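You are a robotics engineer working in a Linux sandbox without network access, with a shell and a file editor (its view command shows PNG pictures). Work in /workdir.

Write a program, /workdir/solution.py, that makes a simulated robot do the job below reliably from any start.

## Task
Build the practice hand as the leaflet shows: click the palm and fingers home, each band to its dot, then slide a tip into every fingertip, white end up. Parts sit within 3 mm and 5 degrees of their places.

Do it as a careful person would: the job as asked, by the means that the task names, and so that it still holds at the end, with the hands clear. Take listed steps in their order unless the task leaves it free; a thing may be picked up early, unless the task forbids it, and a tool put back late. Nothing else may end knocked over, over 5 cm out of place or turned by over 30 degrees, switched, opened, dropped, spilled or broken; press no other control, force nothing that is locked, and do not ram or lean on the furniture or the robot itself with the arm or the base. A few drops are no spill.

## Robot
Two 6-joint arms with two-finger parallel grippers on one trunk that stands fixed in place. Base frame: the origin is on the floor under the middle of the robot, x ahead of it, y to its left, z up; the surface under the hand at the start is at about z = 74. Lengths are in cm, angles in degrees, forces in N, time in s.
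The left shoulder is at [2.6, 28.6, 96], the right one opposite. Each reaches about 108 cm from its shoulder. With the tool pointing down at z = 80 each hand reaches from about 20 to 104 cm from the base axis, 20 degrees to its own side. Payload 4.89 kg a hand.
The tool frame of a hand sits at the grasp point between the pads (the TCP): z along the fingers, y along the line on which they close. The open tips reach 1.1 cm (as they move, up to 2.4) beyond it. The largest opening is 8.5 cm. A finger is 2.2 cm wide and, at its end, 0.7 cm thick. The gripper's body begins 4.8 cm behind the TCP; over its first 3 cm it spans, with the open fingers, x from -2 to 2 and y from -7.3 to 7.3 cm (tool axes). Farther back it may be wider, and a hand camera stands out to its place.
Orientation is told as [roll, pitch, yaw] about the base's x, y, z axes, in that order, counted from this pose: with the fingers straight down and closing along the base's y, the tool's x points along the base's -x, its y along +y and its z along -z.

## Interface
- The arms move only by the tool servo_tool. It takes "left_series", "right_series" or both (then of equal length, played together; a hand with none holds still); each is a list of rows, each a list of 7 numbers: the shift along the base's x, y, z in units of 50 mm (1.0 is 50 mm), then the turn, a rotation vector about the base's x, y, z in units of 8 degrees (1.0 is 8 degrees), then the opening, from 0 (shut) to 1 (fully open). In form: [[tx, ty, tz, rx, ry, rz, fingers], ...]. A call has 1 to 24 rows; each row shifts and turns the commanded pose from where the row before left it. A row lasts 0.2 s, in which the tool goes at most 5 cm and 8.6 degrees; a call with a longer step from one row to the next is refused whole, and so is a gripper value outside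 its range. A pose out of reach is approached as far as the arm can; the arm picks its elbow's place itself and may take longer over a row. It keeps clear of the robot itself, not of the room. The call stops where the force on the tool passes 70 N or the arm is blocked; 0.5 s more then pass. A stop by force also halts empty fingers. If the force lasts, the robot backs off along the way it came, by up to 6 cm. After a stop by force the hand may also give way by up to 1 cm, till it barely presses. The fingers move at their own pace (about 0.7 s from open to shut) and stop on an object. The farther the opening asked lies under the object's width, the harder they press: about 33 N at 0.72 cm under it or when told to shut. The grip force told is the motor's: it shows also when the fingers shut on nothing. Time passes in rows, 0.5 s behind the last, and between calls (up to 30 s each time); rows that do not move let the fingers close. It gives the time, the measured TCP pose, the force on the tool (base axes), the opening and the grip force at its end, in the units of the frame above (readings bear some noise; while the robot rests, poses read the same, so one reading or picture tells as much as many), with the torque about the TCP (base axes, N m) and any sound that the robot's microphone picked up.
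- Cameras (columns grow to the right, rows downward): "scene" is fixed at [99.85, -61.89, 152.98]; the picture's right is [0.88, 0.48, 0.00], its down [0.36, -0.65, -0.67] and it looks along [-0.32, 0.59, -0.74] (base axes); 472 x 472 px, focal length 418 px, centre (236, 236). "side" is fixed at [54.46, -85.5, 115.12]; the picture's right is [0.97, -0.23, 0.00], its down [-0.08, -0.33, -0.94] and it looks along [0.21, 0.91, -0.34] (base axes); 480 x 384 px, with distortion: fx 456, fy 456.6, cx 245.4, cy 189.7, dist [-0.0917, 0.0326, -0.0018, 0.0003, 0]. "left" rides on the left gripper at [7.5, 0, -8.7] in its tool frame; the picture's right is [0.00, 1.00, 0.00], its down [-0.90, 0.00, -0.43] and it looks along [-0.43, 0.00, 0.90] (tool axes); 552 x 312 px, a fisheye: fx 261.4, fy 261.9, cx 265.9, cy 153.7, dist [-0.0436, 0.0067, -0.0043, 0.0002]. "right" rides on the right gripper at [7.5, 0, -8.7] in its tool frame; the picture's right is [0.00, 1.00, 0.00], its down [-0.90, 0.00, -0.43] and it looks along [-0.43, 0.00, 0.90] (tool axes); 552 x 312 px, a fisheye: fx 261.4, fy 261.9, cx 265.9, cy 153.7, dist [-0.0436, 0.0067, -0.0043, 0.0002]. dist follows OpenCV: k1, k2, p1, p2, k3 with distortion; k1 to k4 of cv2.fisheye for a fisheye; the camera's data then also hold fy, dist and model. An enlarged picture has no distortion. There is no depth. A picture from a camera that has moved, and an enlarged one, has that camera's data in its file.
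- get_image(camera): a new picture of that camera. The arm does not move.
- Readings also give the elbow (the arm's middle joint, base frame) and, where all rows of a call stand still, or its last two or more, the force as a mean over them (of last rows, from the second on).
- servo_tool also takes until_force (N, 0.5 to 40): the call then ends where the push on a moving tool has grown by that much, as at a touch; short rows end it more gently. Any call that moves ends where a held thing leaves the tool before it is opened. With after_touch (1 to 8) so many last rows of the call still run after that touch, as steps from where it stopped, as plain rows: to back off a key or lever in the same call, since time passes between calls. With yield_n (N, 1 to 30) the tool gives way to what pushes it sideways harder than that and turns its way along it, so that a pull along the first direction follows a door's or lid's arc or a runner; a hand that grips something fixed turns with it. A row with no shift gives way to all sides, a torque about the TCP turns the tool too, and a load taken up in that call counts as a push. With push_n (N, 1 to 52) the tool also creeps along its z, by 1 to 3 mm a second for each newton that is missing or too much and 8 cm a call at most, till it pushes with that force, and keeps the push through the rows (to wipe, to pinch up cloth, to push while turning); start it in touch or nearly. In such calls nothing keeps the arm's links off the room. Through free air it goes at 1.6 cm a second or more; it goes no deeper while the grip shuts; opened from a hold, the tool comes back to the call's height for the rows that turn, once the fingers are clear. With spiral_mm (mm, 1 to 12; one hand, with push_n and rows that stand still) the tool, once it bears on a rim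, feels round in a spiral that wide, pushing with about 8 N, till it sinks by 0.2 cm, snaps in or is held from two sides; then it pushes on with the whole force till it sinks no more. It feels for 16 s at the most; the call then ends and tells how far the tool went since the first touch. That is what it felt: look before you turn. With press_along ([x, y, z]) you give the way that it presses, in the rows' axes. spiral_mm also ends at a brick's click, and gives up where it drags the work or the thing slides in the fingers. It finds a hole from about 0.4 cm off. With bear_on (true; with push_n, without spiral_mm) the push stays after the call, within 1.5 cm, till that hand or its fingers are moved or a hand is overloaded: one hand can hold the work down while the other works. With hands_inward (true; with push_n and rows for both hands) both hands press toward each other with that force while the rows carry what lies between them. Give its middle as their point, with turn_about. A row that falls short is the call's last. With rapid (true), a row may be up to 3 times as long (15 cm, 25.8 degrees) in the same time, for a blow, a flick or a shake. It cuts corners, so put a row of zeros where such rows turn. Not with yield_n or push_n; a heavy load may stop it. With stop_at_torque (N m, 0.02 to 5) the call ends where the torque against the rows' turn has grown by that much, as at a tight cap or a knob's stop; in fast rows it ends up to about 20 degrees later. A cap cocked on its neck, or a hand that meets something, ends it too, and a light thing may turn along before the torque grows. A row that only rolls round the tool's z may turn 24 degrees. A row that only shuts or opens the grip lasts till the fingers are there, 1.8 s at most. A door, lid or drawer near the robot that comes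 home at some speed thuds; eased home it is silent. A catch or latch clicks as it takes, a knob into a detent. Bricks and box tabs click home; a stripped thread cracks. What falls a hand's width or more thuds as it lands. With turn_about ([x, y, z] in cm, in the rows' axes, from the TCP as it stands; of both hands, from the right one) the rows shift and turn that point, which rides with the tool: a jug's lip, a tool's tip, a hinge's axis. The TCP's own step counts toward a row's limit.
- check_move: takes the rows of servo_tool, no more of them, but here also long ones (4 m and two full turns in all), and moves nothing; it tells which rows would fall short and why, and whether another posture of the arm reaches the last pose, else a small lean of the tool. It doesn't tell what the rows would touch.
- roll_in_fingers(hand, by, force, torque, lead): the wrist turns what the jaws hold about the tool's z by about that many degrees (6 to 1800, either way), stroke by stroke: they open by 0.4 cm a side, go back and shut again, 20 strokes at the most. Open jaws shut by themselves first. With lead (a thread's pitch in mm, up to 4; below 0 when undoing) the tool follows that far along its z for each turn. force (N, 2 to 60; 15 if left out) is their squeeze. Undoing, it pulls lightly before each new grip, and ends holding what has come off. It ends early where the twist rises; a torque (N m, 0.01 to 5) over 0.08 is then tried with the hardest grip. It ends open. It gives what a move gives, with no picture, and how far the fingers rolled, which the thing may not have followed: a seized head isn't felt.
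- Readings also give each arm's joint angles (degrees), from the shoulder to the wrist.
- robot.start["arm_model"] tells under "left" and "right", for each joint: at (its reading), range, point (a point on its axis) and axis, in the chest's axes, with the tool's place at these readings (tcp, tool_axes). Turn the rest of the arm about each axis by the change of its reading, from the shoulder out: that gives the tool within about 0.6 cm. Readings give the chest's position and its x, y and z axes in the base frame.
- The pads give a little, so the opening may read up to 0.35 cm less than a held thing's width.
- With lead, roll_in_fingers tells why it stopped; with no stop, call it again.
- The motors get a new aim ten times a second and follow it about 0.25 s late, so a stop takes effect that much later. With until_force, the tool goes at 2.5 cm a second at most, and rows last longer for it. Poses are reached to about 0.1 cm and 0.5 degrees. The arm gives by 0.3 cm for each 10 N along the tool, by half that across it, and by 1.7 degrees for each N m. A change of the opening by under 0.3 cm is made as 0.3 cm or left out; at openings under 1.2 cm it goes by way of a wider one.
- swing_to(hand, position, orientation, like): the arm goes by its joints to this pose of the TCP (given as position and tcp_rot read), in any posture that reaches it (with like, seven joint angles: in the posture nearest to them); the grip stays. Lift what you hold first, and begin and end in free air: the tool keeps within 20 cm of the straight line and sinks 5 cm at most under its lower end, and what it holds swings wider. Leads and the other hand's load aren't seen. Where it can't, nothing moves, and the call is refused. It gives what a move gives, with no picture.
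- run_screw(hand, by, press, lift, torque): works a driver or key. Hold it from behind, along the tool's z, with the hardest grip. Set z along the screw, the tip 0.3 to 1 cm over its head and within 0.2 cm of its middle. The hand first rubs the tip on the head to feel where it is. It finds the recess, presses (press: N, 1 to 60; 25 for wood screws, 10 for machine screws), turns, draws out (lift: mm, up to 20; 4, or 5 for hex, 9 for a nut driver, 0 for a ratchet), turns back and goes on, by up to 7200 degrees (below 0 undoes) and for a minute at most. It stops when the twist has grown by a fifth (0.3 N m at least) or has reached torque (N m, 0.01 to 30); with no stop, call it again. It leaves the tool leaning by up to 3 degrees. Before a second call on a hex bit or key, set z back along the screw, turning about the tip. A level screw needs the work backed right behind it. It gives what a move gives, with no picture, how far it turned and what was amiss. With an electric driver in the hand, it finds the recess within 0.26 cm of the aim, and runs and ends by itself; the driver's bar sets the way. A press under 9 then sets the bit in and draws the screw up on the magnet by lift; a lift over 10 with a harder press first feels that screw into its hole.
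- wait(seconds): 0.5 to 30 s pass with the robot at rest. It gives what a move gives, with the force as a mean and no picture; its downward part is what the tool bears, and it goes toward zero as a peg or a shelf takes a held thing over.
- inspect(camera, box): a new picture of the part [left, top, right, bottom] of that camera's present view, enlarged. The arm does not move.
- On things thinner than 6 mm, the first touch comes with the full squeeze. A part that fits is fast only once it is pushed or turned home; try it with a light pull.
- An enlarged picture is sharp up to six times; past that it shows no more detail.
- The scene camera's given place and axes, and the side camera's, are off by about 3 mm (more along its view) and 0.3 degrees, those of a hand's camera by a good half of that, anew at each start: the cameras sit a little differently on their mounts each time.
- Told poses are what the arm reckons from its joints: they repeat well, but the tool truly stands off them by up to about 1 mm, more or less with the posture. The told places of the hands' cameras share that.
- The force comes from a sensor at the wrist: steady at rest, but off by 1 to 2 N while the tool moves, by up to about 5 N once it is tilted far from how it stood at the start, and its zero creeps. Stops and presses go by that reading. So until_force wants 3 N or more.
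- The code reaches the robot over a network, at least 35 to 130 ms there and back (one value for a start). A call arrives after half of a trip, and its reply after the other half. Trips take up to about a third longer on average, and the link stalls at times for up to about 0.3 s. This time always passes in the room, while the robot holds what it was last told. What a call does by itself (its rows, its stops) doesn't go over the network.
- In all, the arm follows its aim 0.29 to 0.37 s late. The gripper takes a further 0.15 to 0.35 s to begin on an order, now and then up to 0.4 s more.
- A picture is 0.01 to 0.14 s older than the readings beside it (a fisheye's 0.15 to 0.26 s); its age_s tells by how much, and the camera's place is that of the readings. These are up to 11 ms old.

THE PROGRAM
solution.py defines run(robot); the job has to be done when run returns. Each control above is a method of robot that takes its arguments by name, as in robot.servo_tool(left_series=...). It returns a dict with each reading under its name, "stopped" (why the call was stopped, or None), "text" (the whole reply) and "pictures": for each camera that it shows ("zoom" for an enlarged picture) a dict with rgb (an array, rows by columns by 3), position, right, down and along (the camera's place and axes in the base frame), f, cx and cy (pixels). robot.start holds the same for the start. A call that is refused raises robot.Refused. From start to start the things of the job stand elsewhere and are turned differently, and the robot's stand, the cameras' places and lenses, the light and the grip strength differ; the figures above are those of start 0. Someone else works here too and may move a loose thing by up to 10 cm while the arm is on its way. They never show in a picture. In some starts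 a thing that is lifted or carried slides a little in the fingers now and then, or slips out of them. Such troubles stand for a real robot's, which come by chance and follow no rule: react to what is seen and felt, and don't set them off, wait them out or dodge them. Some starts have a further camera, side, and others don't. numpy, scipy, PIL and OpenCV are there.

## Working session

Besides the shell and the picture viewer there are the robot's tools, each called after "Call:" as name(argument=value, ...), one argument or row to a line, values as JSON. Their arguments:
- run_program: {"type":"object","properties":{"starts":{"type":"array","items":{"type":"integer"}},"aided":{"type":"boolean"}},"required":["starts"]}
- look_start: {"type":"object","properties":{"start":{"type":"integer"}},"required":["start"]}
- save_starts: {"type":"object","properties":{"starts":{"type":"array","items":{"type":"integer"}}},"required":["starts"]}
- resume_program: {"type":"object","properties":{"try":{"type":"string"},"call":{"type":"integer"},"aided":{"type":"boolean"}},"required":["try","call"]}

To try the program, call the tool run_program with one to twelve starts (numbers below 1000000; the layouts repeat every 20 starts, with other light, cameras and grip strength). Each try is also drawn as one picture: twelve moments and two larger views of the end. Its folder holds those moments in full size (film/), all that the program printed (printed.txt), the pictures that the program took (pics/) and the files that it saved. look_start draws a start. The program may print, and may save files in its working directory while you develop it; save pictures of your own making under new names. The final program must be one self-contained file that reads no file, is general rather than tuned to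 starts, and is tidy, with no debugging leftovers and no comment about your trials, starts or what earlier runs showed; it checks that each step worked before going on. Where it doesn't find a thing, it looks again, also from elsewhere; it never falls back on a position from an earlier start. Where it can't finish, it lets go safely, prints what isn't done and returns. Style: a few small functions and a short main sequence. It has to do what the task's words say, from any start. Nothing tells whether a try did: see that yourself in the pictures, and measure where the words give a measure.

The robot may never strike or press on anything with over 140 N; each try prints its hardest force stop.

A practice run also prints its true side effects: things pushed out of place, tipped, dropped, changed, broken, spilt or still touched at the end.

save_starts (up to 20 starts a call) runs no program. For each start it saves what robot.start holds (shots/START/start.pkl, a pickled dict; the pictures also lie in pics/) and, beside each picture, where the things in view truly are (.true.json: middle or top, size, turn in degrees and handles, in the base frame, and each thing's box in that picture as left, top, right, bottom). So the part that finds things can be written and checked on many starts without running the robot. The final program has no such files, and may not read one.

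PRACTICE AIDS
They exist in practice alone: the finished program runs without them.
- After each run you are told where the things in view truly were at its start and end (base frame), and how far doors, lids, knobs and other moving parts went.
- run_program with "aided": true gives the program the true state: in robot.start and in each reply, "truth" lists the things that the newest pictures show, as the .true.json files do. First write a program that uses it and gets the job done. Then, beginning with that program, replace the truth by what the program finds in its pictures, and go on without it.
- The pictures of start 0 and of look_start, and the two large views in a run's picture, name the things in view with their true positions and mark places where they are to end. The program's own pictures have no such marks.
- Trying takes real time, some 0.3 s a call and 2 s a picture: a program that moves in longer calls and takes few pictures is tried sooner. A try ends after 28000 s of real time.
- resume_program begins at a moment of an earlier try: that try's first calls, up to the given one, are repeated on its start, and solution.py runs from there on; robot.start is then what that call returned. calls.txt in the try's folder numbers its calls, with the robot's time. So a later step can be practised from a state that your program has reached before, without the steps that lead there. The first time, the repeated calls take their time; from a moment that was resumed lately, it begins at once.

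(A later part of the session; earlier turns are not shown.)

```bash
cd /workdir/dev; ls; wc -l p*.py; cat mk.sh
```

```text
base0.py
board6.pkl
c_stat.py
cal6.pkl
dbg.py
e1.py
e2.py
e3.py
e4.py
eye4L.pkl
fitdev.py
kin_t.py
lib.py
m_board.py
m_finger.py
m_palm.py
m_palm2.py
m_palm3.py
m_palm4.py
m_stand.py
m_tip.py
mk.sh
mont.py
p0_geom.py
p1_shape.py
p2_view.py
p2b_parts.py
p2c_find.py
p3_arm.py
p4_bench.py
p5_look.py
p6_grip.py
p7_build.py
palm6.pkl
palmT4.pkl
palmfit.pkl
places20.pkl
shapefit.py
show.sh
t_cal.py
t_find.py
t_g.py
t_m.py
t_p.py
t_palm.py
t_q.py
t_r.py
thumbfit.pkl
util.py
   65 p0_geom.py
  109 p1_shape.py
  178 p2_view.py
   74 p2b_parts.py
   26 p2c_find.py
  179 p3_arm.py
  115 p4_bench.py
  162 p5_look.py
  129 p6_grip.py
  314 p7_build.py
 1351 total
#!/bin/sh
cd /workdir/dev; cat p0_geom.py p1_shape.py p2_view.py p2c_find.py p2b_parts.py p3_arm.py p4_bench.py p5_look.py p6_grip.py p7_build.py "$@" > ../solution.py; python -m py_compile ../solution.py
```

```bash
cd /workdir/dev; cat p0_geom.py p1_shape.py p2_view.py
```

```text
import collections
import copy
import functools
import itertools

import cv2
import numpy as np
from scipy.spatial.transform import Rotation

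# ---------------------------------------------------------------- poses (4 x 4, cm)

X, Y, Z = np.eye(3)


def unit(v):
    v = np.asarray(v, float)
    return v / np.maximum(np.linalg.norm(v, axis=-1, keepdims=True), 1e-12)


def pose(rotation, position):
    T = np.eye(4)
    T[:3, :3], T[:3, 3] = rotation, position
    return T


def shift(*v):
    return pose(np.eye(3), np.ravel(v))


def turn(axis, degrees):
    return pose(Rotation.from_rotvec(unit(axis) * np.radians(degrees)).as_matrix(), 0)


def inverse(T):
    return pose(T[:3, :3].T, -T[:3, :3].T @ T[:3, 3])


def apply(T, points):
    return np.asarray(points, float) @ T[:3, :3].T + T[:3, 3]


def gap(A, B):
    """The shift and the turn (a rotation vector in degrees) that lead from pose A to pose B."""
    return B[:3, 3] - A[:3, 3], Rotation.from_matrix(B[:3, :3] @ A[:3, :3].T).as_rotvec(degrees=True)


def nudge(T, step, spin):
    """Pose T shifted, and turned about its own origin, in base axes."""
    return pose(Rotation.from_rotvec(spin, degrees=True).as_matrix() @ T[:3, :3], T[:3, 3] + step)


def size(v):
    return float(np.linalg.norm(v))


def heading(v):
    return float(np.degrees(np.arctan2(v[1], v[0])))


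def angle(a, b):
    return float(np.degrees(np.arccos(np.clip(unit(a) @ unit(b), -1, 1))))


DOWN = turn(Y, 180)



# ---------------------------------------------------------------- shapes


def oval(rx, ry, z, x=0.0, y=0.0, power=2.0, corners=32):
    a = np.arange(corners) * 2 * np.pi / corners
    c, s = np.cos(a), np.sin(a)
    return np.c_[x + rx * np.sign(c) * abs(c) ** (2 / power), y + ry * np.sign(s) * abs(s) ** (2 / power),
                 np.full(corners, z)]


def slab(rx, ry, z, corner, x=0.0, y=0.0):
    """A rectangle with round corners."""
    quarter = np.repeat(np.arange(4), 4)
    a = np.radians(90 * quarter + np.tile([0, 30, 60, 90], 4))
    hub = np.array([[1, 1], [-1, 1], [-1, -1], [1, -1]])[quarter] * [rx - corner, ry - corner]
    return np.c_[hub + corner * np.c_[np.cos(a), np.sin(a)] + [x, y], np.full(16, z)]


def key(outline, z, grow=0.0, x=0.0, y=0.0):
    """The trapezoid of a keyed peg or socket; its wide side faces the front (-x)."""
    front, back, depth = outline
    slope = (front - back) / 2 / depth
    wide = front / 2 + grow * (np.hypot(1, slope) + slope)
    narrow = back / 2 + grow * (np.hypot(1, slope) - slope)
    d = depth / 2 + grow
    return np.array([[-d, wide, z], [-d, -wide, z], [d, -narrow, z], [d, narrow, z]]) + [x, y, 0]


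def scatter(triangles, count):
    """Points spread evenly over triangles, with the normals there."""
    a, b, c = triangles.transpose(1, 0, 2)
    normals = np.cross(b - a, c - a)
    area = np.cumsum(np.linalg.norm(normals, axis=1))
    steps = np.arange(count) + 0.5
    k = np.searchsorted(area, steps / count * area[-1])
    u, v = np.sqrt(steps * 0.7549 % 1)[:, None], (steps * 0.5698 % 1)[:, None]
    return a[k] + u * (b - a)[k] + u * v * (c - b)[k], unit(normals[k])


class Shape:
    """Solids, each a colour and a stack of rings, and marks on them, each a closed line and the way it faces."""

    def __init__(self, solids, marks=()):
        edges, self.faces = [], {}
        for colour, rings in solids:
            rings = np.array(rings, float)
            ends = [np.broadcast_to(r.mean(0), r.shape)[None] for r in (rings[0], rings[-1])]
            a = np.concatenate([ends[0], rings, ends[1]])
            b = np.roll(a, -1, 1)
            normals = unit(np.cross(b[1:] - a[:-1], a[1:] - b[:-1]))
            around = np.stack([a[1:-1], b[1:-1], normals[:-1], normals[1:]], 2)
            along = np.stack([a[1:-2], a[2:-1], normals[1:-1], np.roll(normals, 1, 1)[1:-1]], 2)
            edges += [around.reshape(-1, 4, 3), along.reshape(-1, 4, 3)]
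            faces = np.r_[np.stack([a[:-1], b[:-1], b[1:]], 2)[1:], np.stack([a[:-1], b[1:], a[1:]], 2)[:-1]]
            self.faces[colour] = np.r_[self.faces.get(colour, np.zeros((0, 3, 3))), faces.reshape(-1, 3, 3)]
        count = sum(map(len, edges))
        for line, facing in marks:
            facing = np.broadcast_to(unit(facing), line.shape)
            edges.append(np.stack([line, np.roll(line, -1, 0), facing, facing], 1))
        self.edges, self.triangles = np.concatenate(edges), np.concatenate(list(self.faces.values()))
        self.marked = np.arange(len(self.edges)) >= count
        self.sharp = self.marked | ((self.edges[:, 2] * self.edges[:, 3]).sum(1) < 0.8)
        self.corners = self.edges[:, 0]
        self.middle = (self.corners.min(0) + self.corners.max(0)) / 2
        self.radius = np.linalg.norm(self.corners - self.middle, axis=1).max()

    def skin(self):
        """Points all over the surface and along the sharp edges."""
        a, b, c = self.triangles.transpose(1, 0, 2)
        area = np.linalg.norm(np.cross(b - a, c - a), axis=1).sum() / 2
        lines = [np.linspace(p, q, int(size(q - p) / 0.25) + 1, endpoint=False) for p, q in self.edges[self.sharp & ~self.marked, :2]]
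        return np.concatenate([scatter(self.triangles, int(area * 6))[0], *lines])

    def probes(self):
        """For each colour, open points of the surface that show it, with their normals."""
        found = {}
        for colour, faces in self.faces.items():
            points, normals = scatter(faces, 90)
            bare = [not self.hides(p + 20 * n, p[None], 0.03)[0] for p, n in zip(points, normals)]
            found[colour] = points[bare], normals[bare]
        return found

    def squashed(self, centre, axis, factor):
        """This shape as a grip leaves it: narrower along an axis."""
        def squash(points):
            return points - (1 - factor) * ((points - centre) @ axis)[..., None] * axis

        shape = copy.copy(self)
        shape.edges = np.concatenate([squash(self.edges[:, :2]), self.edges[:, 2:]], 1)
        shape.triangles = squash(self.triangles)
        shape.probes = {colour: (squash(points), normals) for colour, (points, normals) in self.probes.items()}
        return shape

    def hides(self, eye, points, slack):
        """Which of the points lie behind this shape by more than their slack, seen from the eye."""
        a, b, c = (self.triangles - eye).transpose(1, 0, 2)
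        normal = np.cross(b - a, c - a)
        front = (normal * a).sum(1) < -1e-9
        a, b, c, normal = a[front], b[front], c[front], normal[front]
        rays = unit(points - eye)
        inside = (rays @ np.cross(a, b).T <= 0) & (rays @ np.cross(b, c).T <= 0) & (rays @ np.cross(c, a).T <= 0)
        i, j = np.nonzero(inside)
        depth = (normal[j] * a[j]).sum(1) / np.minimum((normal[j] * rays[i]).sum(1), -1e-12)
        behind = depth < (np.linalg.norm(points - eye, axis=1) - slack)[i]
        return np.isin(np.arange(len(points)), i[behind])


# ---------------------------------------------------------------- pictures

COLOURS = {  # hue from, to; saturation from, to; brightness from, to
    "skin": (15, 30, 0.2, 0.85, 0.12, 2), "wood": (31, 52, 0.15, 0.66, 0.15, 2), "gold": (33, 52, 0.6, 1, 0.15, 2),
    "pink": (-20, 15, 0.18, 0.65, 0.2, 2), "white": (-30, 330, 0, 0.22, 0.3, 2), "black": (-30, 330, 0, 1, 0, 0.22),
    "red": (-15, 10, 0.62, 1, 0.12, 2), "yellow": (42, 66, 0.6, 1, 0.2, 2), "green": (85, 140, 0.45, 1, 0.08, 2),
    "blue": (205, 245, 0.45, 1, 0.1, 2), "purple": (258, 305, 0.4, 1, 0.1, 2), "mat": (125, 180, 0.12, 0.55, 0.15, 2),
}


def camera_pose(picture):
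    axes = np.array([picture["right"], picture["down"], picture["along"]]).T
    return pose(Rotation.from_matrix(axes).as_matrix(), picture["position"])


def fisheye_pixels(lens, points):
    """Where points, given in the camera's frame, show in its plain picture."""
    off = np.maximum(np.hypot(points[:, 0], points[:, 1]), 1e-9)
    t = np.arctan2(off, points[:, 2])
    bent = t * (1 + sum(k * t ** (2 * i + 2) for i, k in enumerate(lens["dist"])))
    return points[:, :2] * (bent / off)[:, None] * [lens["f"], lens["fy"]] + [lens["cx"], lens["cy"]]


def colour_cast(rgb):
    """The tint of the grey that fills most of a picture."""
    pixels = rgb[::4, ::4].reshape(-1, 3).astype(float)
    tint = np.log(pixels[(pixels.min(1) > 50) & (pixels.max(1) < 250)])
    tint -= tint.mean(1, keepdims=True)
    cast = np.zeros(3)
    for limit in (0.25, 0.12, 0.06, 0.04):
        near = np.ptp(tint - cast, axis=1) < limit
        if near.sum() > 200:
            cast = np.median(tint[near], 0)
    return np.exp(cast)


class View:
    """An enlarged picture with the pose of its camera; what the blinds (corners of boxes) cover is left out."""

    def __init__(self, picture, camera, cast, blinds=()):
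        self.pose = camera
        self.focal, self.centre = picture["f"], np.array([picture["cx"], picture["cy"]]) - 0.5
        self.image = cv2.GaussianBlur(picture["rgb"].astype(np.float32), (0, 0), 0.8)
        self.cast, self.masks = cast, {}
        self.open = np.pad(np.ones(np.array(self.image.shape[:2]) - 10, np.uint8), 5)
        for corners in blinds:
            self.blind(corners)

    def blind(self, points):
        if apply(inverse(self.pose), points)[:, 2].min() > 0.5:
            cv2.fillConvexPoly(self.open, cv2.convexHull(self.project(points).astype(np.int32)), 0)

    def project(self, points):
        q = apply(inverse(self.pose), points)
        return q[..., :2] / np.maximum(q[..., 2:], 1e-3) * self.focal + self.centre

    def cells(self, points):
        u, v = np.moveaxis(np.clip(self.project(points) + 0.5, 0, np.array(self.open.shape[::-1]) - 1).astype(int), -1, 0)
        return v, u

    def shows(self, points):
        return self.open[self.cells(points)] > 0

    def mask(self, *colours):
        """How far each pixel has one of these colours, from 0 to 1."""
        if colours not in self.masks:
            hue, saturation, brightness = cv2.split(cv2.cvtColor(self.image / np.float32(255 * self.cast), cv2.COLOR_RGB2HSV))
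            hue = (hue + 30) % 360 - 30 - 3.5 * (self.image[..., 0] > 250)
            inside = [(h0 <= hue) & (hue <= h1) & (s0 <= saturation) & (saturation <= s1) & (b0 <= brightness) & (brightness <= b1)
                      for h0, h1, s0, s1, b0, b1 in map(COLOURS.get, colours)]
            self.masks[colours] = cv2.GaussianBlur(np.any(inside, 0).astype(np.float32), (0, 0), 1.0)
        return self.masks[colours]

    def read(self, colour, points):
        """The mask of a colour at these points; nan where the picture does not show them."""
        cells = self.cells(points)
        return np.where(self.open[cells] > 0, self.mask(colour)[cells], np.nan)


def visible(points, camera, others):
    """Which of the points no other thing (shape, pose) hides from a camera."""
    seen = np.ones(len(points), bool)
    for shape, T in others:
        seen[seen] = ~shape.hides(apply(inverse(T), camera[:3, 3]), apply(inverse(T), points[seen]), 0.05)
    return seen


def colour_shares(shape, T, views, others=(), shifts=np.zeros((1, 3))):
    """For each colour of a shape at pose T, and each of several shifts: the share of it that shows that colour."""
    shares = []
    for colour, (points, normals) in shape.probes.items():
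        points, normals = apply(T, points), normals @ T[:3, :3].T
        hits = count = np.zeros(len(shifts))
        for view in views:
            facing = points[normals @ unit(view.pose[:3, 3] - points.mean(0) - shifts.mean(0)) > 0.3]
            values = view.read(colour, facing[visible(facing, view.pose, others)] + shifts[:, None])
            hits, count = hits + np.nansum(values, 1), count + np.where(np.isnan(values), 0.2, 1).sum(1)
        shares.append((hits + 1) / (count + 2))
    return np.array(shares)


def colour_match(*arguments, **options):
    return np.exp(np.log(colour_shares(*arguments, **options)).mean(0))


def outline(shape, T, view, others, rim_only):
    """Points on the edges of a shape that a view should show, with the edges' directions in the picture."""
    eye, edges = apply(inverse(T), view.pose[:3, 3]), shape.edges
    one, two = (edges[:, 2:] * unit(eye - edges[:, :1])).sum(2).T
    edges, marked = (a[(one * two < 0) | (shape.sharp & (np.maximum(one, two) > 0.15) & (not rim_only))]
                     for a in (edges, shape.marked))
    line = np.diff(view.project(apply(T, edges[:, :2])), axis=1)[:, 0]
    length = np.minimum(np.linalg.norm(line, axis=1), 2000)
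    ends = np.cumsum(length)
    places = np.arange(2, ends[-1], max(5, ends[-1] / 500))
    k = np.searchsorted(ends, places)
    local = edges[k, 1] + ((ends[k] - places) / length[k])[:, None] * (edges[k, 0] - edges[k, 1])
    points = apply(T, local)
    seen = view.shows(points) & ~shape.hides(eye, local, np.where(marked[k], 0.25, 0.1))
    seen[seen] = visible(points[seen], view.pose, others)
    return points[seen], unit(line[k][seen])


def nearest_edges(image, pixels, tangents, reach):
    """How far the nearest strong edge lies across each tangent, in pixels, and how clear it is."""
    step = max(1.0, reach / 10)
    across = np.arange(-int(reach / step) - 2, int(reach / step) + 3) * step
    normals, profile = tangents @ [[0, 1], [-1, 0]], 0
    for along in (-2, 0, 2):
        grid = ((pixels + along * tangents)[:, None] + across[:, None] * normals[:, None]).astype(np.float32)
        profile = profile + np.atleast_3d(cv2.remap(image, grid, None, cv2.INTER_LINEAR, borderMode=cv2.BORDER_REPLICATE)) / 3
    slope = np.linalg.norm(profile[:, 2:] - profile[:, :-2], axis=2)
    before, here, after, across = slope[:, :-2], slope[:, 1:-1], slope[:, 2:], across[2:-2]
    clear = np.where((here >= before) & (here > after) & (here > 4), np.minimum(here / 25, 1), 0)
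    best = np.arange(len(pixels)), (np.sqrt(clear) * np.exp(-1.5 * (across / reach) ** 2)).argmax(1)
    between = 0.5 * (before - after)[best] / np.minimum((before - 2 * here + after)[best], -1e-6)
    return normals, across[best[1]] + step * np.clip(between, -0.5, 0.5), clear[best]


def fit(shape, T, views, reaches, spread=(1.0, 10.0), others=(), by_colour=False, calibrate=False):
    """Move a shape from pose T until its edges lie on those in the views; gives the pose and the share that do.

    reaches: how far to look for edges in each round (cm). spread: how far it may have to move and turn.
    by_colour: go by the outline of its colours. calibrate: also correct the camera's pose in all views alike.
    Each picture may also slide a little by itself, since the arm's readings are not exact.
    """
    mount = [0.12, 0.12, 0.35, 0.12, 0.12, 0.12] if calibrate else [1e-6] * 6
    sigma = np.r_[np.repeat(spread, 6 // len(spread)), mount, [0.025] * 2 * len(views)]
    moved, share = np.zeros(len(sigma)), 0.0
    for reach in reaches:
        middle, rows = apply(T, shape.middle), []
        for i, view in enumerate(views):
            points, tangents = outline(shape, T, view, others, by_colour)
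            if len(points):
                q, own = apply(inverse(view.pose), points), slice(12 + 2 * i, 14 + 2 * i)
                scale = view.focal / q[:, 2].mean()
                pixels, span = view.project(points) + scale * moved[own], max(2.5, reach * scale)
                image = 40 * view.mask(*[c for c in shape.faces if c != "white"]) if by_colour else view.image
                normals, off, clear = nearest_edges(image, pixels, tangents, span)
                local = np.c_[normals * view.focal, -(normals * (pixels - view.centre)).sum(1)] / q[:, 2:]
                world, J = local @ view.pose[:3, :3].T, np.zeros((len(q), len(sigma)))
                J[:, :12] = np.c_[world, np.radians(np.cross(points - middle, world)), -local, -np.radians(np.cross(q, local))]
                J[:, own] = scale * normals
                rows.append((J * 4 / span, off * 4 / span, clear))
        if not rows:
            return T, 0.0
        (J, off, clear), change = map(np.concatenate, zip(*rows)), np.zeros(len(sigma))
        for _ in range(8):
            weight = clear / (1 + (off - J @ change) ** 2) / 6
            change = np.linalg.solve(J.T @ (J * weight[:, None]) + np.diag(sigma ** -2), J.T @ (weight * off) - moved / sigma ** 2)
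        moved += change
        T = nudge(T @ shift(shape.middle), change[:3], change[3:6]) @ shift(-shape.middle)
        for view in views if calibrate else ():
            view.pose = view.pose @ nudge(np.eye(4), change[6:9], change[9:12])
        share = float(np.mean(np.sqrt(clear) / (1 + ((off - J @ change) / 2) ** 4)))
    return T, share
```

```bash
cd /workdir/dev; cat p2c_find.py p2b_parts.py p3_arm.py p4_bench.py
```

```text
COARSE, FINE = (1.0, 0.7, 0.5, 0.35), (0.25, 0.18, 0.12, 0.08, 0.05)


def resting(shape, tilt, level):
    """The pose of a shape, tilted so, that rests at a level with its middle over the origin."""
    return shift(*-apply(tilt, shape.middle)[:2], level - apply(tilt, shape.corners)[:, 2].min()) @ tilt


def guesses(shape, rests, views, area, count, yaws=range(0, 360, 12), step=0.5):
    """The poses, from a grid over an area (x from, to, y from, to), at which the views show a shape's colours best."""
    grid = np.mgrid[area[0]:area[1]:step, area[2]:area[3]:step, 0:1].reshape(3, -1).T
    found = []
    for rest in rests:
        heart = grid + apply(rest, shape.middle)
        votes = sum(np.nan_to_num(view.read(colour, heart)) for view in views for colour in shape.faces if colour != "white")
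        shifts = grid[votes > 0.4 * max(votes.max(), 1)]
        for yaw in yaws if len(shifts) else ():
            scores = colour_match(shape, turn(Z, yaw) @ rest, views, shifts=shifts)
            found.append((scores.max(), shift(shifts[scores.argmax()]) @ turn(Z, yaw) @ rest))
    chosen = []
    for score, T in sorted(found, key=lambda f: -f[0]):
        if len(chosen) < count and all(size(gap(T, other)[0]) > 4 or size(gap(T, other)[1]) > 25 for _, other in chosen):
            chosen.append((score, T))
    return [T for _, T in chosen]


# ---------------------------------------------------------------- the kit (cm; z up as built, the front faces -x)

POST_KEY, PEG_KEY = (2.81, 1.68, 1.8), (1.1, 0.66, 0.9)
SOCKETS = {"thumb": (0, 5.8, 5.2), "index": (0, 3.3, 9.8), "middle": (0, 1.1, 9.8),
           "ring": (0, -1.1, 9.8), "little": (0, -3.3, 9.8)}
FINGERS = {"thumb": ("red", 5.8, 1.02), "index": ("yellow", 7.4, 0.9), "middle": ("green", 8.2, 0.9),
           "ring": ("blue", 7.6, 0.875), "little": ("purple", 6.0, 0.85)}  # band, length, radius
RUBBER = ("palm", *FINGERS)
NAIL_BED, BED_LENGTH, SLOT_WIDTH, SLOT_DEPTH = -0.175, 1.5, 0.245, 0.8
TIP_ORDER = ["thumb", "little", "index", "ring", "middle"]  # the lowest first, so that no tip stands in the way


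def stand_shape():
    disc = [oval(r, r, z, corners=48) for r, z in [(6.2, 0), (6.2, 1.3), (5.9, 1.6)]]
    post = [key(POST_KEY, 1.6), key(POST_KEY, 6.0), key(POST_KEY, 6.2, -0.2)]
    arrow = np.array([[-5.5, 0, 1.62], [-3.8, -0.9, 1.62], [-3.8, 0.9, 1.62]])
    return Shape([("black", disc), ("white", post)], [(arrow, Z)])


def cuff_shape():
    rings = [oval(2.3 - cut, 3.0 - cut, z) for cut, z in [(0.15, 0), (0, 0.15), (0, 2.05), (0.15, 2.2)]]
    return Shape([("gold", rings)], [(key(POST_KEY, 2.2, 0.085), Z), (key(POST_KEY, 0, 0.085), -Z)])


def finger_shape(band, length, radius):
    def ring(z, part, flat):
        edge = np.arccos(max(-1, NAIL_BED / (part * radius)))
        a = np.r_[np.linspace(-edge, edge, 15), np.linspace(edge, 2 * np.pi - edge, 11)[1:-1]]
        points = np.c_[part * radius * np.cos(a), part * radius * np.sin(a), np.full(len(a), z)]
        return np.maximum(points, [NAIL_BED if flat else -9, -9, -9])

    step = length - BED_LENGTH
    shaft = [(0.57, 1.017), (0.245 * length, 0.963), (0.39 * length, 1.033), (0.51 * length, 0.958), (0.6 * length, 0.978),
             (step, 0.966)]
    end = [(step + 0.002, 0.966), (length - 0.86, 0.92), (length - 0.53, 0.845), (length - 0.23, 0.68), (length - 0.03, 0.33)]
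    body = [ring(*r, False) for r in shaft] + [ring(*r, True) for r in end]
    collar = [oval(radius + 0.02, radius + 0.02, z, corners=24) for z in (0, 0.57)]
    peg = [key(PEG_KEY, -1.4, -0.12), key(PEG_KEY, -1.28), key(PEG_KEY, 0)]
    slot = key((1.15, 1.15, SLOT_WIDTH), step, x=NAIL_BED - SLOT_WIDTH / 2)
    return Shape([("skin", body), (band, collar), ("white", peg)], [(slot, Z)])


def palm_shape():
    body = [oval(rx, ry, z, power=power) for z, rx, ry, power in [
        (0, 1.9, 2.6, 2.2), (1.2, 1.9, 2.65, 2.2), (2.6, 1.85, 3.0, 2.3), (4.2, 1.75, 3.8, 2.6), (6.2, 1.6, 4.25, 3.0),
        (8.2, 1.45, 4.5, 3.6), (9.6, 1.28, 4.56, 4.5), (9.8, 1.1, 4.36, 4.6)]]
    lobe = [oval(rx, ry, z, y=y, corners=24) for z, rx, ry, y in [
        (1.2, 0.9, 0.65, 2.13), (2.4, 1.47, 1.67, 2.93), (3.65, 1.45, 1.95, 4.22), (4.64, 1.35, 1.68, 5.34), (5.2, 1.15, 1.15, 5.8)]]
    marks = [(key(PEG_KEY, z - sunk, 0.143 - sunk, x, y), Z) for x, y, z in SOCKETS.values() for sunk in (0, 0.12)]
    return Shape([("skin", body), ("skin", lobe)], marks + [(key(POST_KEY, 0, 0.235), -Z)])


def tip_shape():
    pink, white = ([oval(0.085, ry, z, power=4.7, corners=16) for z, ry in rings] for rings in
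                   ([(0, 0.55), (2.8, 0.55)], [(2.8, 0.55), (3.54, 0.55), (3.89, 0.455), (4, 0.27)]))
    return Shape([("pink", pink), ("white", white)])


def board_shape(depth, rack, extras=()):
    """A parts board with its rack (x, half depth, height) and whatever else stands on it."""
    x, half, height = rack
    solids = [[slab(depth / 2, 13, z, 0.8) for z in (0, 0.8)], [slab(half, 12.2, z, 0.3, x) for z in (0.8, height)], *extras]
    return Shape([("wood", rings) for rings in solids])


SHAPES = {"stand": stand_shape(), "cuff": cuff_shape(), "palm": palm_shape(), "tip": tip_shape(),
          "left board": board_shape(19.95, (-5.48, 1.6, 2.37), [[key((2.7, 1.62, 1.73), z, g, 5, -4) for z, g in [(0.8, 0), (2.4, 0), (2.6, -0.2)]]]),
          "right board": board_shape(10.95, (0, 1.2, 2.17)), **{name: finger_shape(*sizes) for name, sizes in FINGERS.items()}}


def shape_of(name):
    return SHAPES["tip" if name.startswith("tip") else name]


# ---------------------------------------------------------------- arms

JOINT_LIMITS = np.array([[-100, 100], [-60, 100], [14, 160], [-60, 265], [22, 158], [-172, 172]])
WIDEST = 8.5


class Trouble(Exception):
    """A step did not work."""


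def pad_reach(opening):
    """How far the pads reach beyond the TCP."""
    return 2.33 - 1.25 * (max(opening - 0.6, 0) / 7.9) ** 2.2


def hand_boxes(opening, shut_to=None):
    """The gripper as boxes (low corner, high corner) in the tool frame, with what its pads sweep as they shut."""
    shut_to = opening if shut_to is None else shut_to
    side, end, far = opening / 2, pad_reach(opening), pad_reach(shut_to)
    finger = np.array([[[-1.1, shut_to / 2, end - 3.75], [1.1, side + 0.7, far]],
                       [[-0.75, side + 0.7, end - 3.75], [0.75, side + 1.35, far - 0.6]],
                       [[-1.4, shut_to / 2 + 0.1, end - 5.3], [1.4, side + 3.1, far - 3.75]],
                       [[-1.85, side, end - 7], [1.85, min(side + 4.3, 7.3), far - 5.3]]])
    body = [[[-2, -4.1, -9.6], [2, 4.1, -4.8]], [[-1.85, -7.3, -9.6], [1.85, 7.3, end - 7]], [[-3.8, -3.8, -28], [3.8, 3.8, -9.6]],
            [[-5.2, -1.6, -12.3], [9.3, 1.6, -7.9]]]
    return np.r_[finger, np.sort(finger * [1, -1, 1], axis=1), body]


def box_points(boxes, steps=2):
    """A lattice of points through each box."""
    lattice = np.array(list(itertools.product(np.linspace(0, 1, steps), repeat=3)))
    return boxes[:, :1] + lattice * (boxes[:, 1:] - boxes[:, :1])


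def box_gap(boxes, T, points):
    """How far the nearest of the points is from boxes at pose T (below 0: inside), 5 at the most."""
    local = apply(inverse(T), points)
    local = local[((local > boxes.min((0, 1)) - 5) & (local < boxes.max((0, 1)) + 5)).all(1)].T
    outside = np.maximum(boxes[:, 0, :, None] - local, local - boxes[:, 1, :, None]).max(1)
    return float(outside.min(initial=5))


class Arm:
    def __init__(self, robot, side):
        self.robot, self.side = robot, side
        self.outward = 1 if side == "left" else -1
        model = robot.start["arm_model"][side]
        self.turning = [i for i, axis in enumerate(model["axis"]) if any(axis)]
        self.chest = pose(np.array(robot.start["chest axes"]).T, robot.start["chest position"])
        self.home, self.pivots, self.axes = (np.array(model[k])[self.turning] for k in ("at", "point", "axis"))
        self.home_tool = pose(np.array(model["tool_axes"]).T, model["tcp"])
        self.bias = np.zeros(3)  # brings this arm's readings in line with the other's
        self.lens_error, self.cast = np.eye(4), np.ones(3)
        self.holds, self.in_hand, self.width = None, None, 0.0  # a part's name, its pose in the tool frame, its width there
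        self.heard = ""
        self.note(robot.start)
        self.grip = self.opening
        self.lens = robot.start["pictures"][side]
        self.mount = inverse(self.tool) @ camera_pose(self.lens)

    def note(self, reply):
        rpy = Rotation.from_euler("xyz", reply[self.side + "_tcp_rot"], degrees=True)
        self.tool = pose(rpy.as_matrix(), reply[self.side + "_position"] + self.bias) @ DOWN
        self.joints = np.array(reply[self.side + "_joint angles"])[self.turning]
        self.opening = reply[self.side + "_opening"]
        self.force = np.array(reply[self.side + "_ft_force"])
        self.heard += reply.get("text", "").partition("heard:")[2]
        self.reply = reply

    def chain(self, joints):
        """The tool's pose and each joint's place and axis at these joint angles."""
        T, places, axes = self.chest, [], []
        for change, pivot, axis in zip(np.radians(joints - self.home), self.pivots, self.axes):
            places.append(apply(T, pivot))
            axes.append(T[:3, :3] @ axis)
            R = cv2.Rodrigues(axis * change)[0]
            T = T @ pose(R, pivot - R @ pivot)
        return T @ self.home_tool, np.array(places), np.array(axes)

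    def spine(self, joints):
        """Points along the forearm and the wrist."""
        T, places, _ = self.chain(joints)
        corners = [*places[2:5], apply(T, [0, 0, -24.2]), places[5]]
        return np.concatenate([np.linspace(a, b, int(size(b - a) / 3) + 2) for a, b in zip(corners, corners[1:])])

    def posture(self, target):
        """Joint angles that give the target pose well within the joints' limits, or None."""
        joints = self.home.copy()
        for _ in range(50):
            T, places, axes = self.chain(joints)
            step, spin = gap(T, target)
            if size(step) < 0.02 and size(spin) < 0.05:
                joints[5] = (joints[5] + 180) % 360 - 180
                return joints if ((joints > JOINT_LIMITS[:, 0]) & (joints < JOINT_LIMITS[:, 1])).all() else None
            J = np.c_[np.radians(np.cross(axes, T[:3, 3] - places)), axes].T
            change = np.linalg.solve(J.T @ J + 1e-4 * np.eye(6), J.T @ np.r_[step, spin])
            joints[5] += change[5] / max(1, abs(change[5]) / 90)
            joints[:5] += change[:5] / max(1, abs(change[:5]).max() / 20)
        return None

    def line(self, start, target, pace):
        """Poses on the straight way between two poses; a wide turn goes the way that the joints allow."""
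        step, spin = gap(start, target)
        ends = [self.posture(T) for T in (start, target)] if size(spin) > 30 else [None]
        by_joints = all(joints is not None for joints in ends)
        sweep = 1.3 * max(size(spin), abs(ends[1] - ends[0]).max()) if by_joints else size(spin)
        way = []
        for part in np.linspace(0, 1, int(np.ceil(max(size(step) / pace, sweep / (2 * pace)))) + 1)[1:-1]:
            way.append(nudge(start, part * step, part * spin))
            if by_joints:
                way[-1][:3, :3] = self.chain(ends[0] + part * (ends[1] - ends[0]))[0][:3, :3]
        return way + [target]

    def row(self, step=(0, 0, 0), spin=(0, 0, 0)):
        return [*(np.array(step) / 5).tolist(), *(np.array(spin) / 8).tolist(), float(np.clip(self.grip / WIDEST, 0, 1))]

    def play(self, rows, **options):
        """Run rows; tells why they were stopped, or None."""
        for i in range(0, len(rows), 24):
            self.note(self.robot.servo_tool(**{self.side + "_series": rows[i:i + 24]}, **options))
            if self.reply["stopped"]:
                break
        return self.reply["stopped"]

    def follow(self, way, **options):
        """Go through these poses; a short last row lets the tool land exactly."""
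        way = [self.tool, *way]
        step, spin = gap(way[-1], way[-2])
        last = 1 / max(size(step) / 0.4, size(spin) / 1.5, 1)
        way[-1:-1] = [nudge(way[-1], last * step, last * spin)] if last < 0.6 else []
        return self.play([self.row(*gap(a, b)) for a, b in zip(way, way[1:])], **options)

    def move(self, target, pace=4.0, **options):
        return self.follow(self.line(self.tool, target, pace), **options)

        self.grip = opening
        self.play([self.row()] * 2)

    def rest(self):
        self.note(self.robot.wait(seconds=0.5))

    def boxes(self):
        """The gripper and what it holds."""
        if not self.holds:
            return hand_boxes(self.opening)
        corners = apply(self.in_hand, shape_of(self.holds).corners)
        return np.r_[hand_boxes(self.opening), [[corners.min(0), corners.max(0)]]]

    def load(self):
        """The shape of the held part; the rubber ones give in the grip."""
        shape, tool = shape_of(self.holds), inverse(self.in_hand)
        x, y, z = apply(self.in_hand, shape.skin).T
        between = y[(abs(x) < 1.1) & (abs(z - pad_reach(self.opening) + 1.9) < 1.9)]
        if self.holds not in RUBBER or len(between) < 5:
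            return shape
        return shape.squashed(tool[:3, 3], tool[:3, 1], np.clip((self.opening + 0.05) / np.ptp(between), 0.5, 1))

    def picture(self, point, width):
        """An enlarged picture of about this width round a point."""
        centre = apply(inverse(self.tool @ self.mount), [point])
        u, v = fisheye_pixels(self.lens, centre)[0]
        half = max(22, np.arctan(width / 2 / size(centre)) * self.lens["f"])
        rows, columns = self.lens["rgb"].shape[:2]
        box = np.clip([u - half, v - half, u + half, v + half], 0, [columns, rows] * 2).astype(int)
        if min(box[2:] - box[:2]) < 16:
            raise Trouble("the place to look at is out of the camera's view")
        return self.robot.inspect(camera=self.side, box=box.tolist())["pictures"]["zoom"]

    def viewpoint(self, point, bearing, lean, distance):
        """The tool pose whose camera sees the point along a bearing, leaning from straight down."""
        T = turn(Z, bearing) @ turn(Y, 14 - lean) @ DOWN
        return pose(T[:3, :3], point - distance * sight(bearing, lean) - T[:3, :3] @ self.mount[:3, 3])


def sight(bearing, lean):
    return -(turn(Z, bearing) @ turn(Y, -lean))[:3, 2]


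# ---------------------------------------------------------------- the bench: what stands where, and moving among it

TABLE, BERTH = 74.0, 2.5  # the table's height, and how far a travelling hand stays from things
WALL_SIDE, WALL_BACK, TABLE_FRONT = 59.5, 55.5, -23.0  # from the stand
LEAFLET = np.mgrid[18:30:2, -26:26:2, 0:28:2].reshape(3, -1).T  # the space that it may take up, from the stand


class Bench:
    def __init__(self, robot):
        self.left, self.right = Arm(robot, "left"), Arm(robot, "right")
        self.places = {}  # the poses of the things that are known and not in a hand
        self.built = {}  # the parts that are in place, each with the name of what it sits on

    @property
    def centre(self):
        return self.places["stand"][:3, 3]

    def other(self, arm):
        return self.right if arm is self.left else self.left

    def obstacles(self, arm=None, but=()):
        """Points on all known things; for an arm, also on the other hand."""
        points = [apply(T, shape_of(name).skin) for name, T in self.places.items() if name not in but]
        points.append(LEAFLET + self.centre if "stand" in self.places else np.zeros((0, 3)))
        if arm:
            points.append(apply(self.other(arm).tool, box_points(self.other(arm).boxes(), 7).reshape(-1, 3)))
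        return np.concatenate(points)

    def room(self, boxes, T, points):
        """How far boxes at pose T stay from the points, the table and the walls."""
        corners = apply(T, box_points(boxes)).reshape(-1, 3)
        walls = (self.centre[:2] + [WALL_BACK, WALL_SIDE] - corners[:, :2]).min() if "stand" in self.places else 5
        return min(box_gap(boxes, T, points), corners[:, 2].min() - TABLE, walls)

    def reaches(self, arm, T):
        """Whether an arm can take a pose with its wrist off the wall, the table and the things."""
        joints = arm.posture(T)
        if joints is None:
            return False
        wrist = arm.chain(joints)[1][3:5]
        if wrist[:, 2].min() < TABLE + 12 or "stand" in self.places and wrist[:, 1].max() > self.centre[1] + WALL_SIDE - 6.2:
            return False
        return wrist[:, 2].min() > TABLE + 35 or np.linalg.norm(self.obstacles()[::5, None] - wrist, axis=2).min(initial=99) > 9

    def apart(self, arm, T, other_tool=None):
        """Whether an arm at a pose stays clear of the other arm."""
        other = self.other(arm)
        own, joints = arm.posture(T), other.joints if other_tool is None else other.posture(other_tool)
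        return np.linalg.norm(arm.spine(own)[:, None] - other.spine(joints), axis=2).min() > 18

    def go(self, arm, target, pace=4.0):
        """Bring a tool to a pose: up, across and down, as high as the things in the way ask."""
        boxes, points = arm.boxes(), self.obstacles(arm)
        tight = [min(BERTH, self.room(boxes, T, points)) for T in (arm.tool, target)]
        best = -np.inf, None
        for height in min(arm.tool[2, 3], target[2, 3]) + np.arange(0, 36, 3):
            stops = [arm.tool, *(shift(0, 0, max(0, height - T[2, 3])) @ T for T in (arm.tool, target)), target]
            if not all(self.reaches(arm, T) for T, end in zip(stops[1:3], stops[::3]) if T[2, 3] > end[2, 3]):
                continue
            legs = [[] if np.allclose(a, b) else arm.line(a, b, pace / 2) for a, b in zip(stops, stops[1:])]
            rooms = [min((self.room(boxes, T, points) for T in leg), default=BERTH) for leg in legs]
            lack = min(rooms[0] - min(tight[0], 0.5), rooms[1] - BERTH, rooms[2] - min(tight[1], 0.5))
            if lack > best[0] + 0.1 and all(room > min(need, 0.3) - 0.15 for room, need in zip(rooms, (tight[0], min(tight), tight[1]))):
                best = lack, legs
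            if best[0] > -0.15:
                break
        if best[1] is None:
            raise Trouble(f"the {arm.side} hand has no free way")
        way = [T for leg in best[1] if leg for T in [*leg[1:-1:2], leg[-1], leg[-1]]][:-1]
        stopped = way and arm.follow(way)
        step, spin = gap(arm.tool, target)
        if stopped or size(step) > 1 or size(spin) > 4:
            raise Trouble(f"the {arm.side} hand did not get to its place ({stopped or 'it fell short'})")

    def park(self, arm):
        """Take a hand off to its own side."""
        x, y = (self.centre[0] - 20, self.centre[1] + 30 * arm.outward) if "stand" in self.places else (50, 42 * arm.outward)
        if arm.outward * (arm.tool[1, 3] - y) < -2 or arm.tool[2, 3] < TABLE + 16:
            self.go(arm, shift(max(x, 45), y, TABLE + 29) @ DOWN)

    def view(self, arm, point, width):
        """A picture from where a hand is."""
        picture = arm.picture(point, width)
        blinds = [corners for a in (self.left, self.right) for corners in apply(a.tool, box_points(hand_boxes(a.opening)[:8]))
                  if size(corners.mean(0) - picture["position"]) < size(point - picture["position"]) + 2]
        return View(picture, shift(arm.bias) @ camera_pose(picture) @ arm.lens_error, arm.cast, blinds)

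    def aim(self, arm, point, distance, wish, others=(), used=()):
        """Let a hand's camera see a point from the nearest new direction (bearing, lean) to a wish that it can take."""
        directions = [d for d in itertools.product(range(-150, 151, 15), (8, 14, 25, 35, 45, 55, 65))
                      if all(angle(sight(*d), sight(*old)) > 12 for old in used)]
        directions.sort(key=lambda d: angle(sight(*d), sight(*wish)) + 0.2 * abs(d[0] - wish[0]))
        points = self.obstacles(arm)
        for hiding, direction in itertools.product((others, ()), directions[:70]):
            T = arm.viewpoint(point, *direction, distance)
            if (visible(point + np.outer([-0.6, 0, 0.6], Y), T @ arm.mount, hiding).all() and self.reaches(arm, T)
                    and self.apart(arm, T) and self.room(arm.boxes(), T, points) > 2):
                self.go(arm, T)
                arm.rest()
                return direction
        return None

    def look(self, arm, point, width, distance, wishes, others=()):
        """A picture for each wished direction that a hand can come near to."""
        views, used = [], []
        for wish in wishes:
            direction = self.aim(arm, point, distance, wish, others, used)
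            if direction:
                views.append(self.view(arm, point, width))
                used.append(direction)
        if not views:
            raise Trouble(f"the {arm.side} hand cannot look there")
        return views
```

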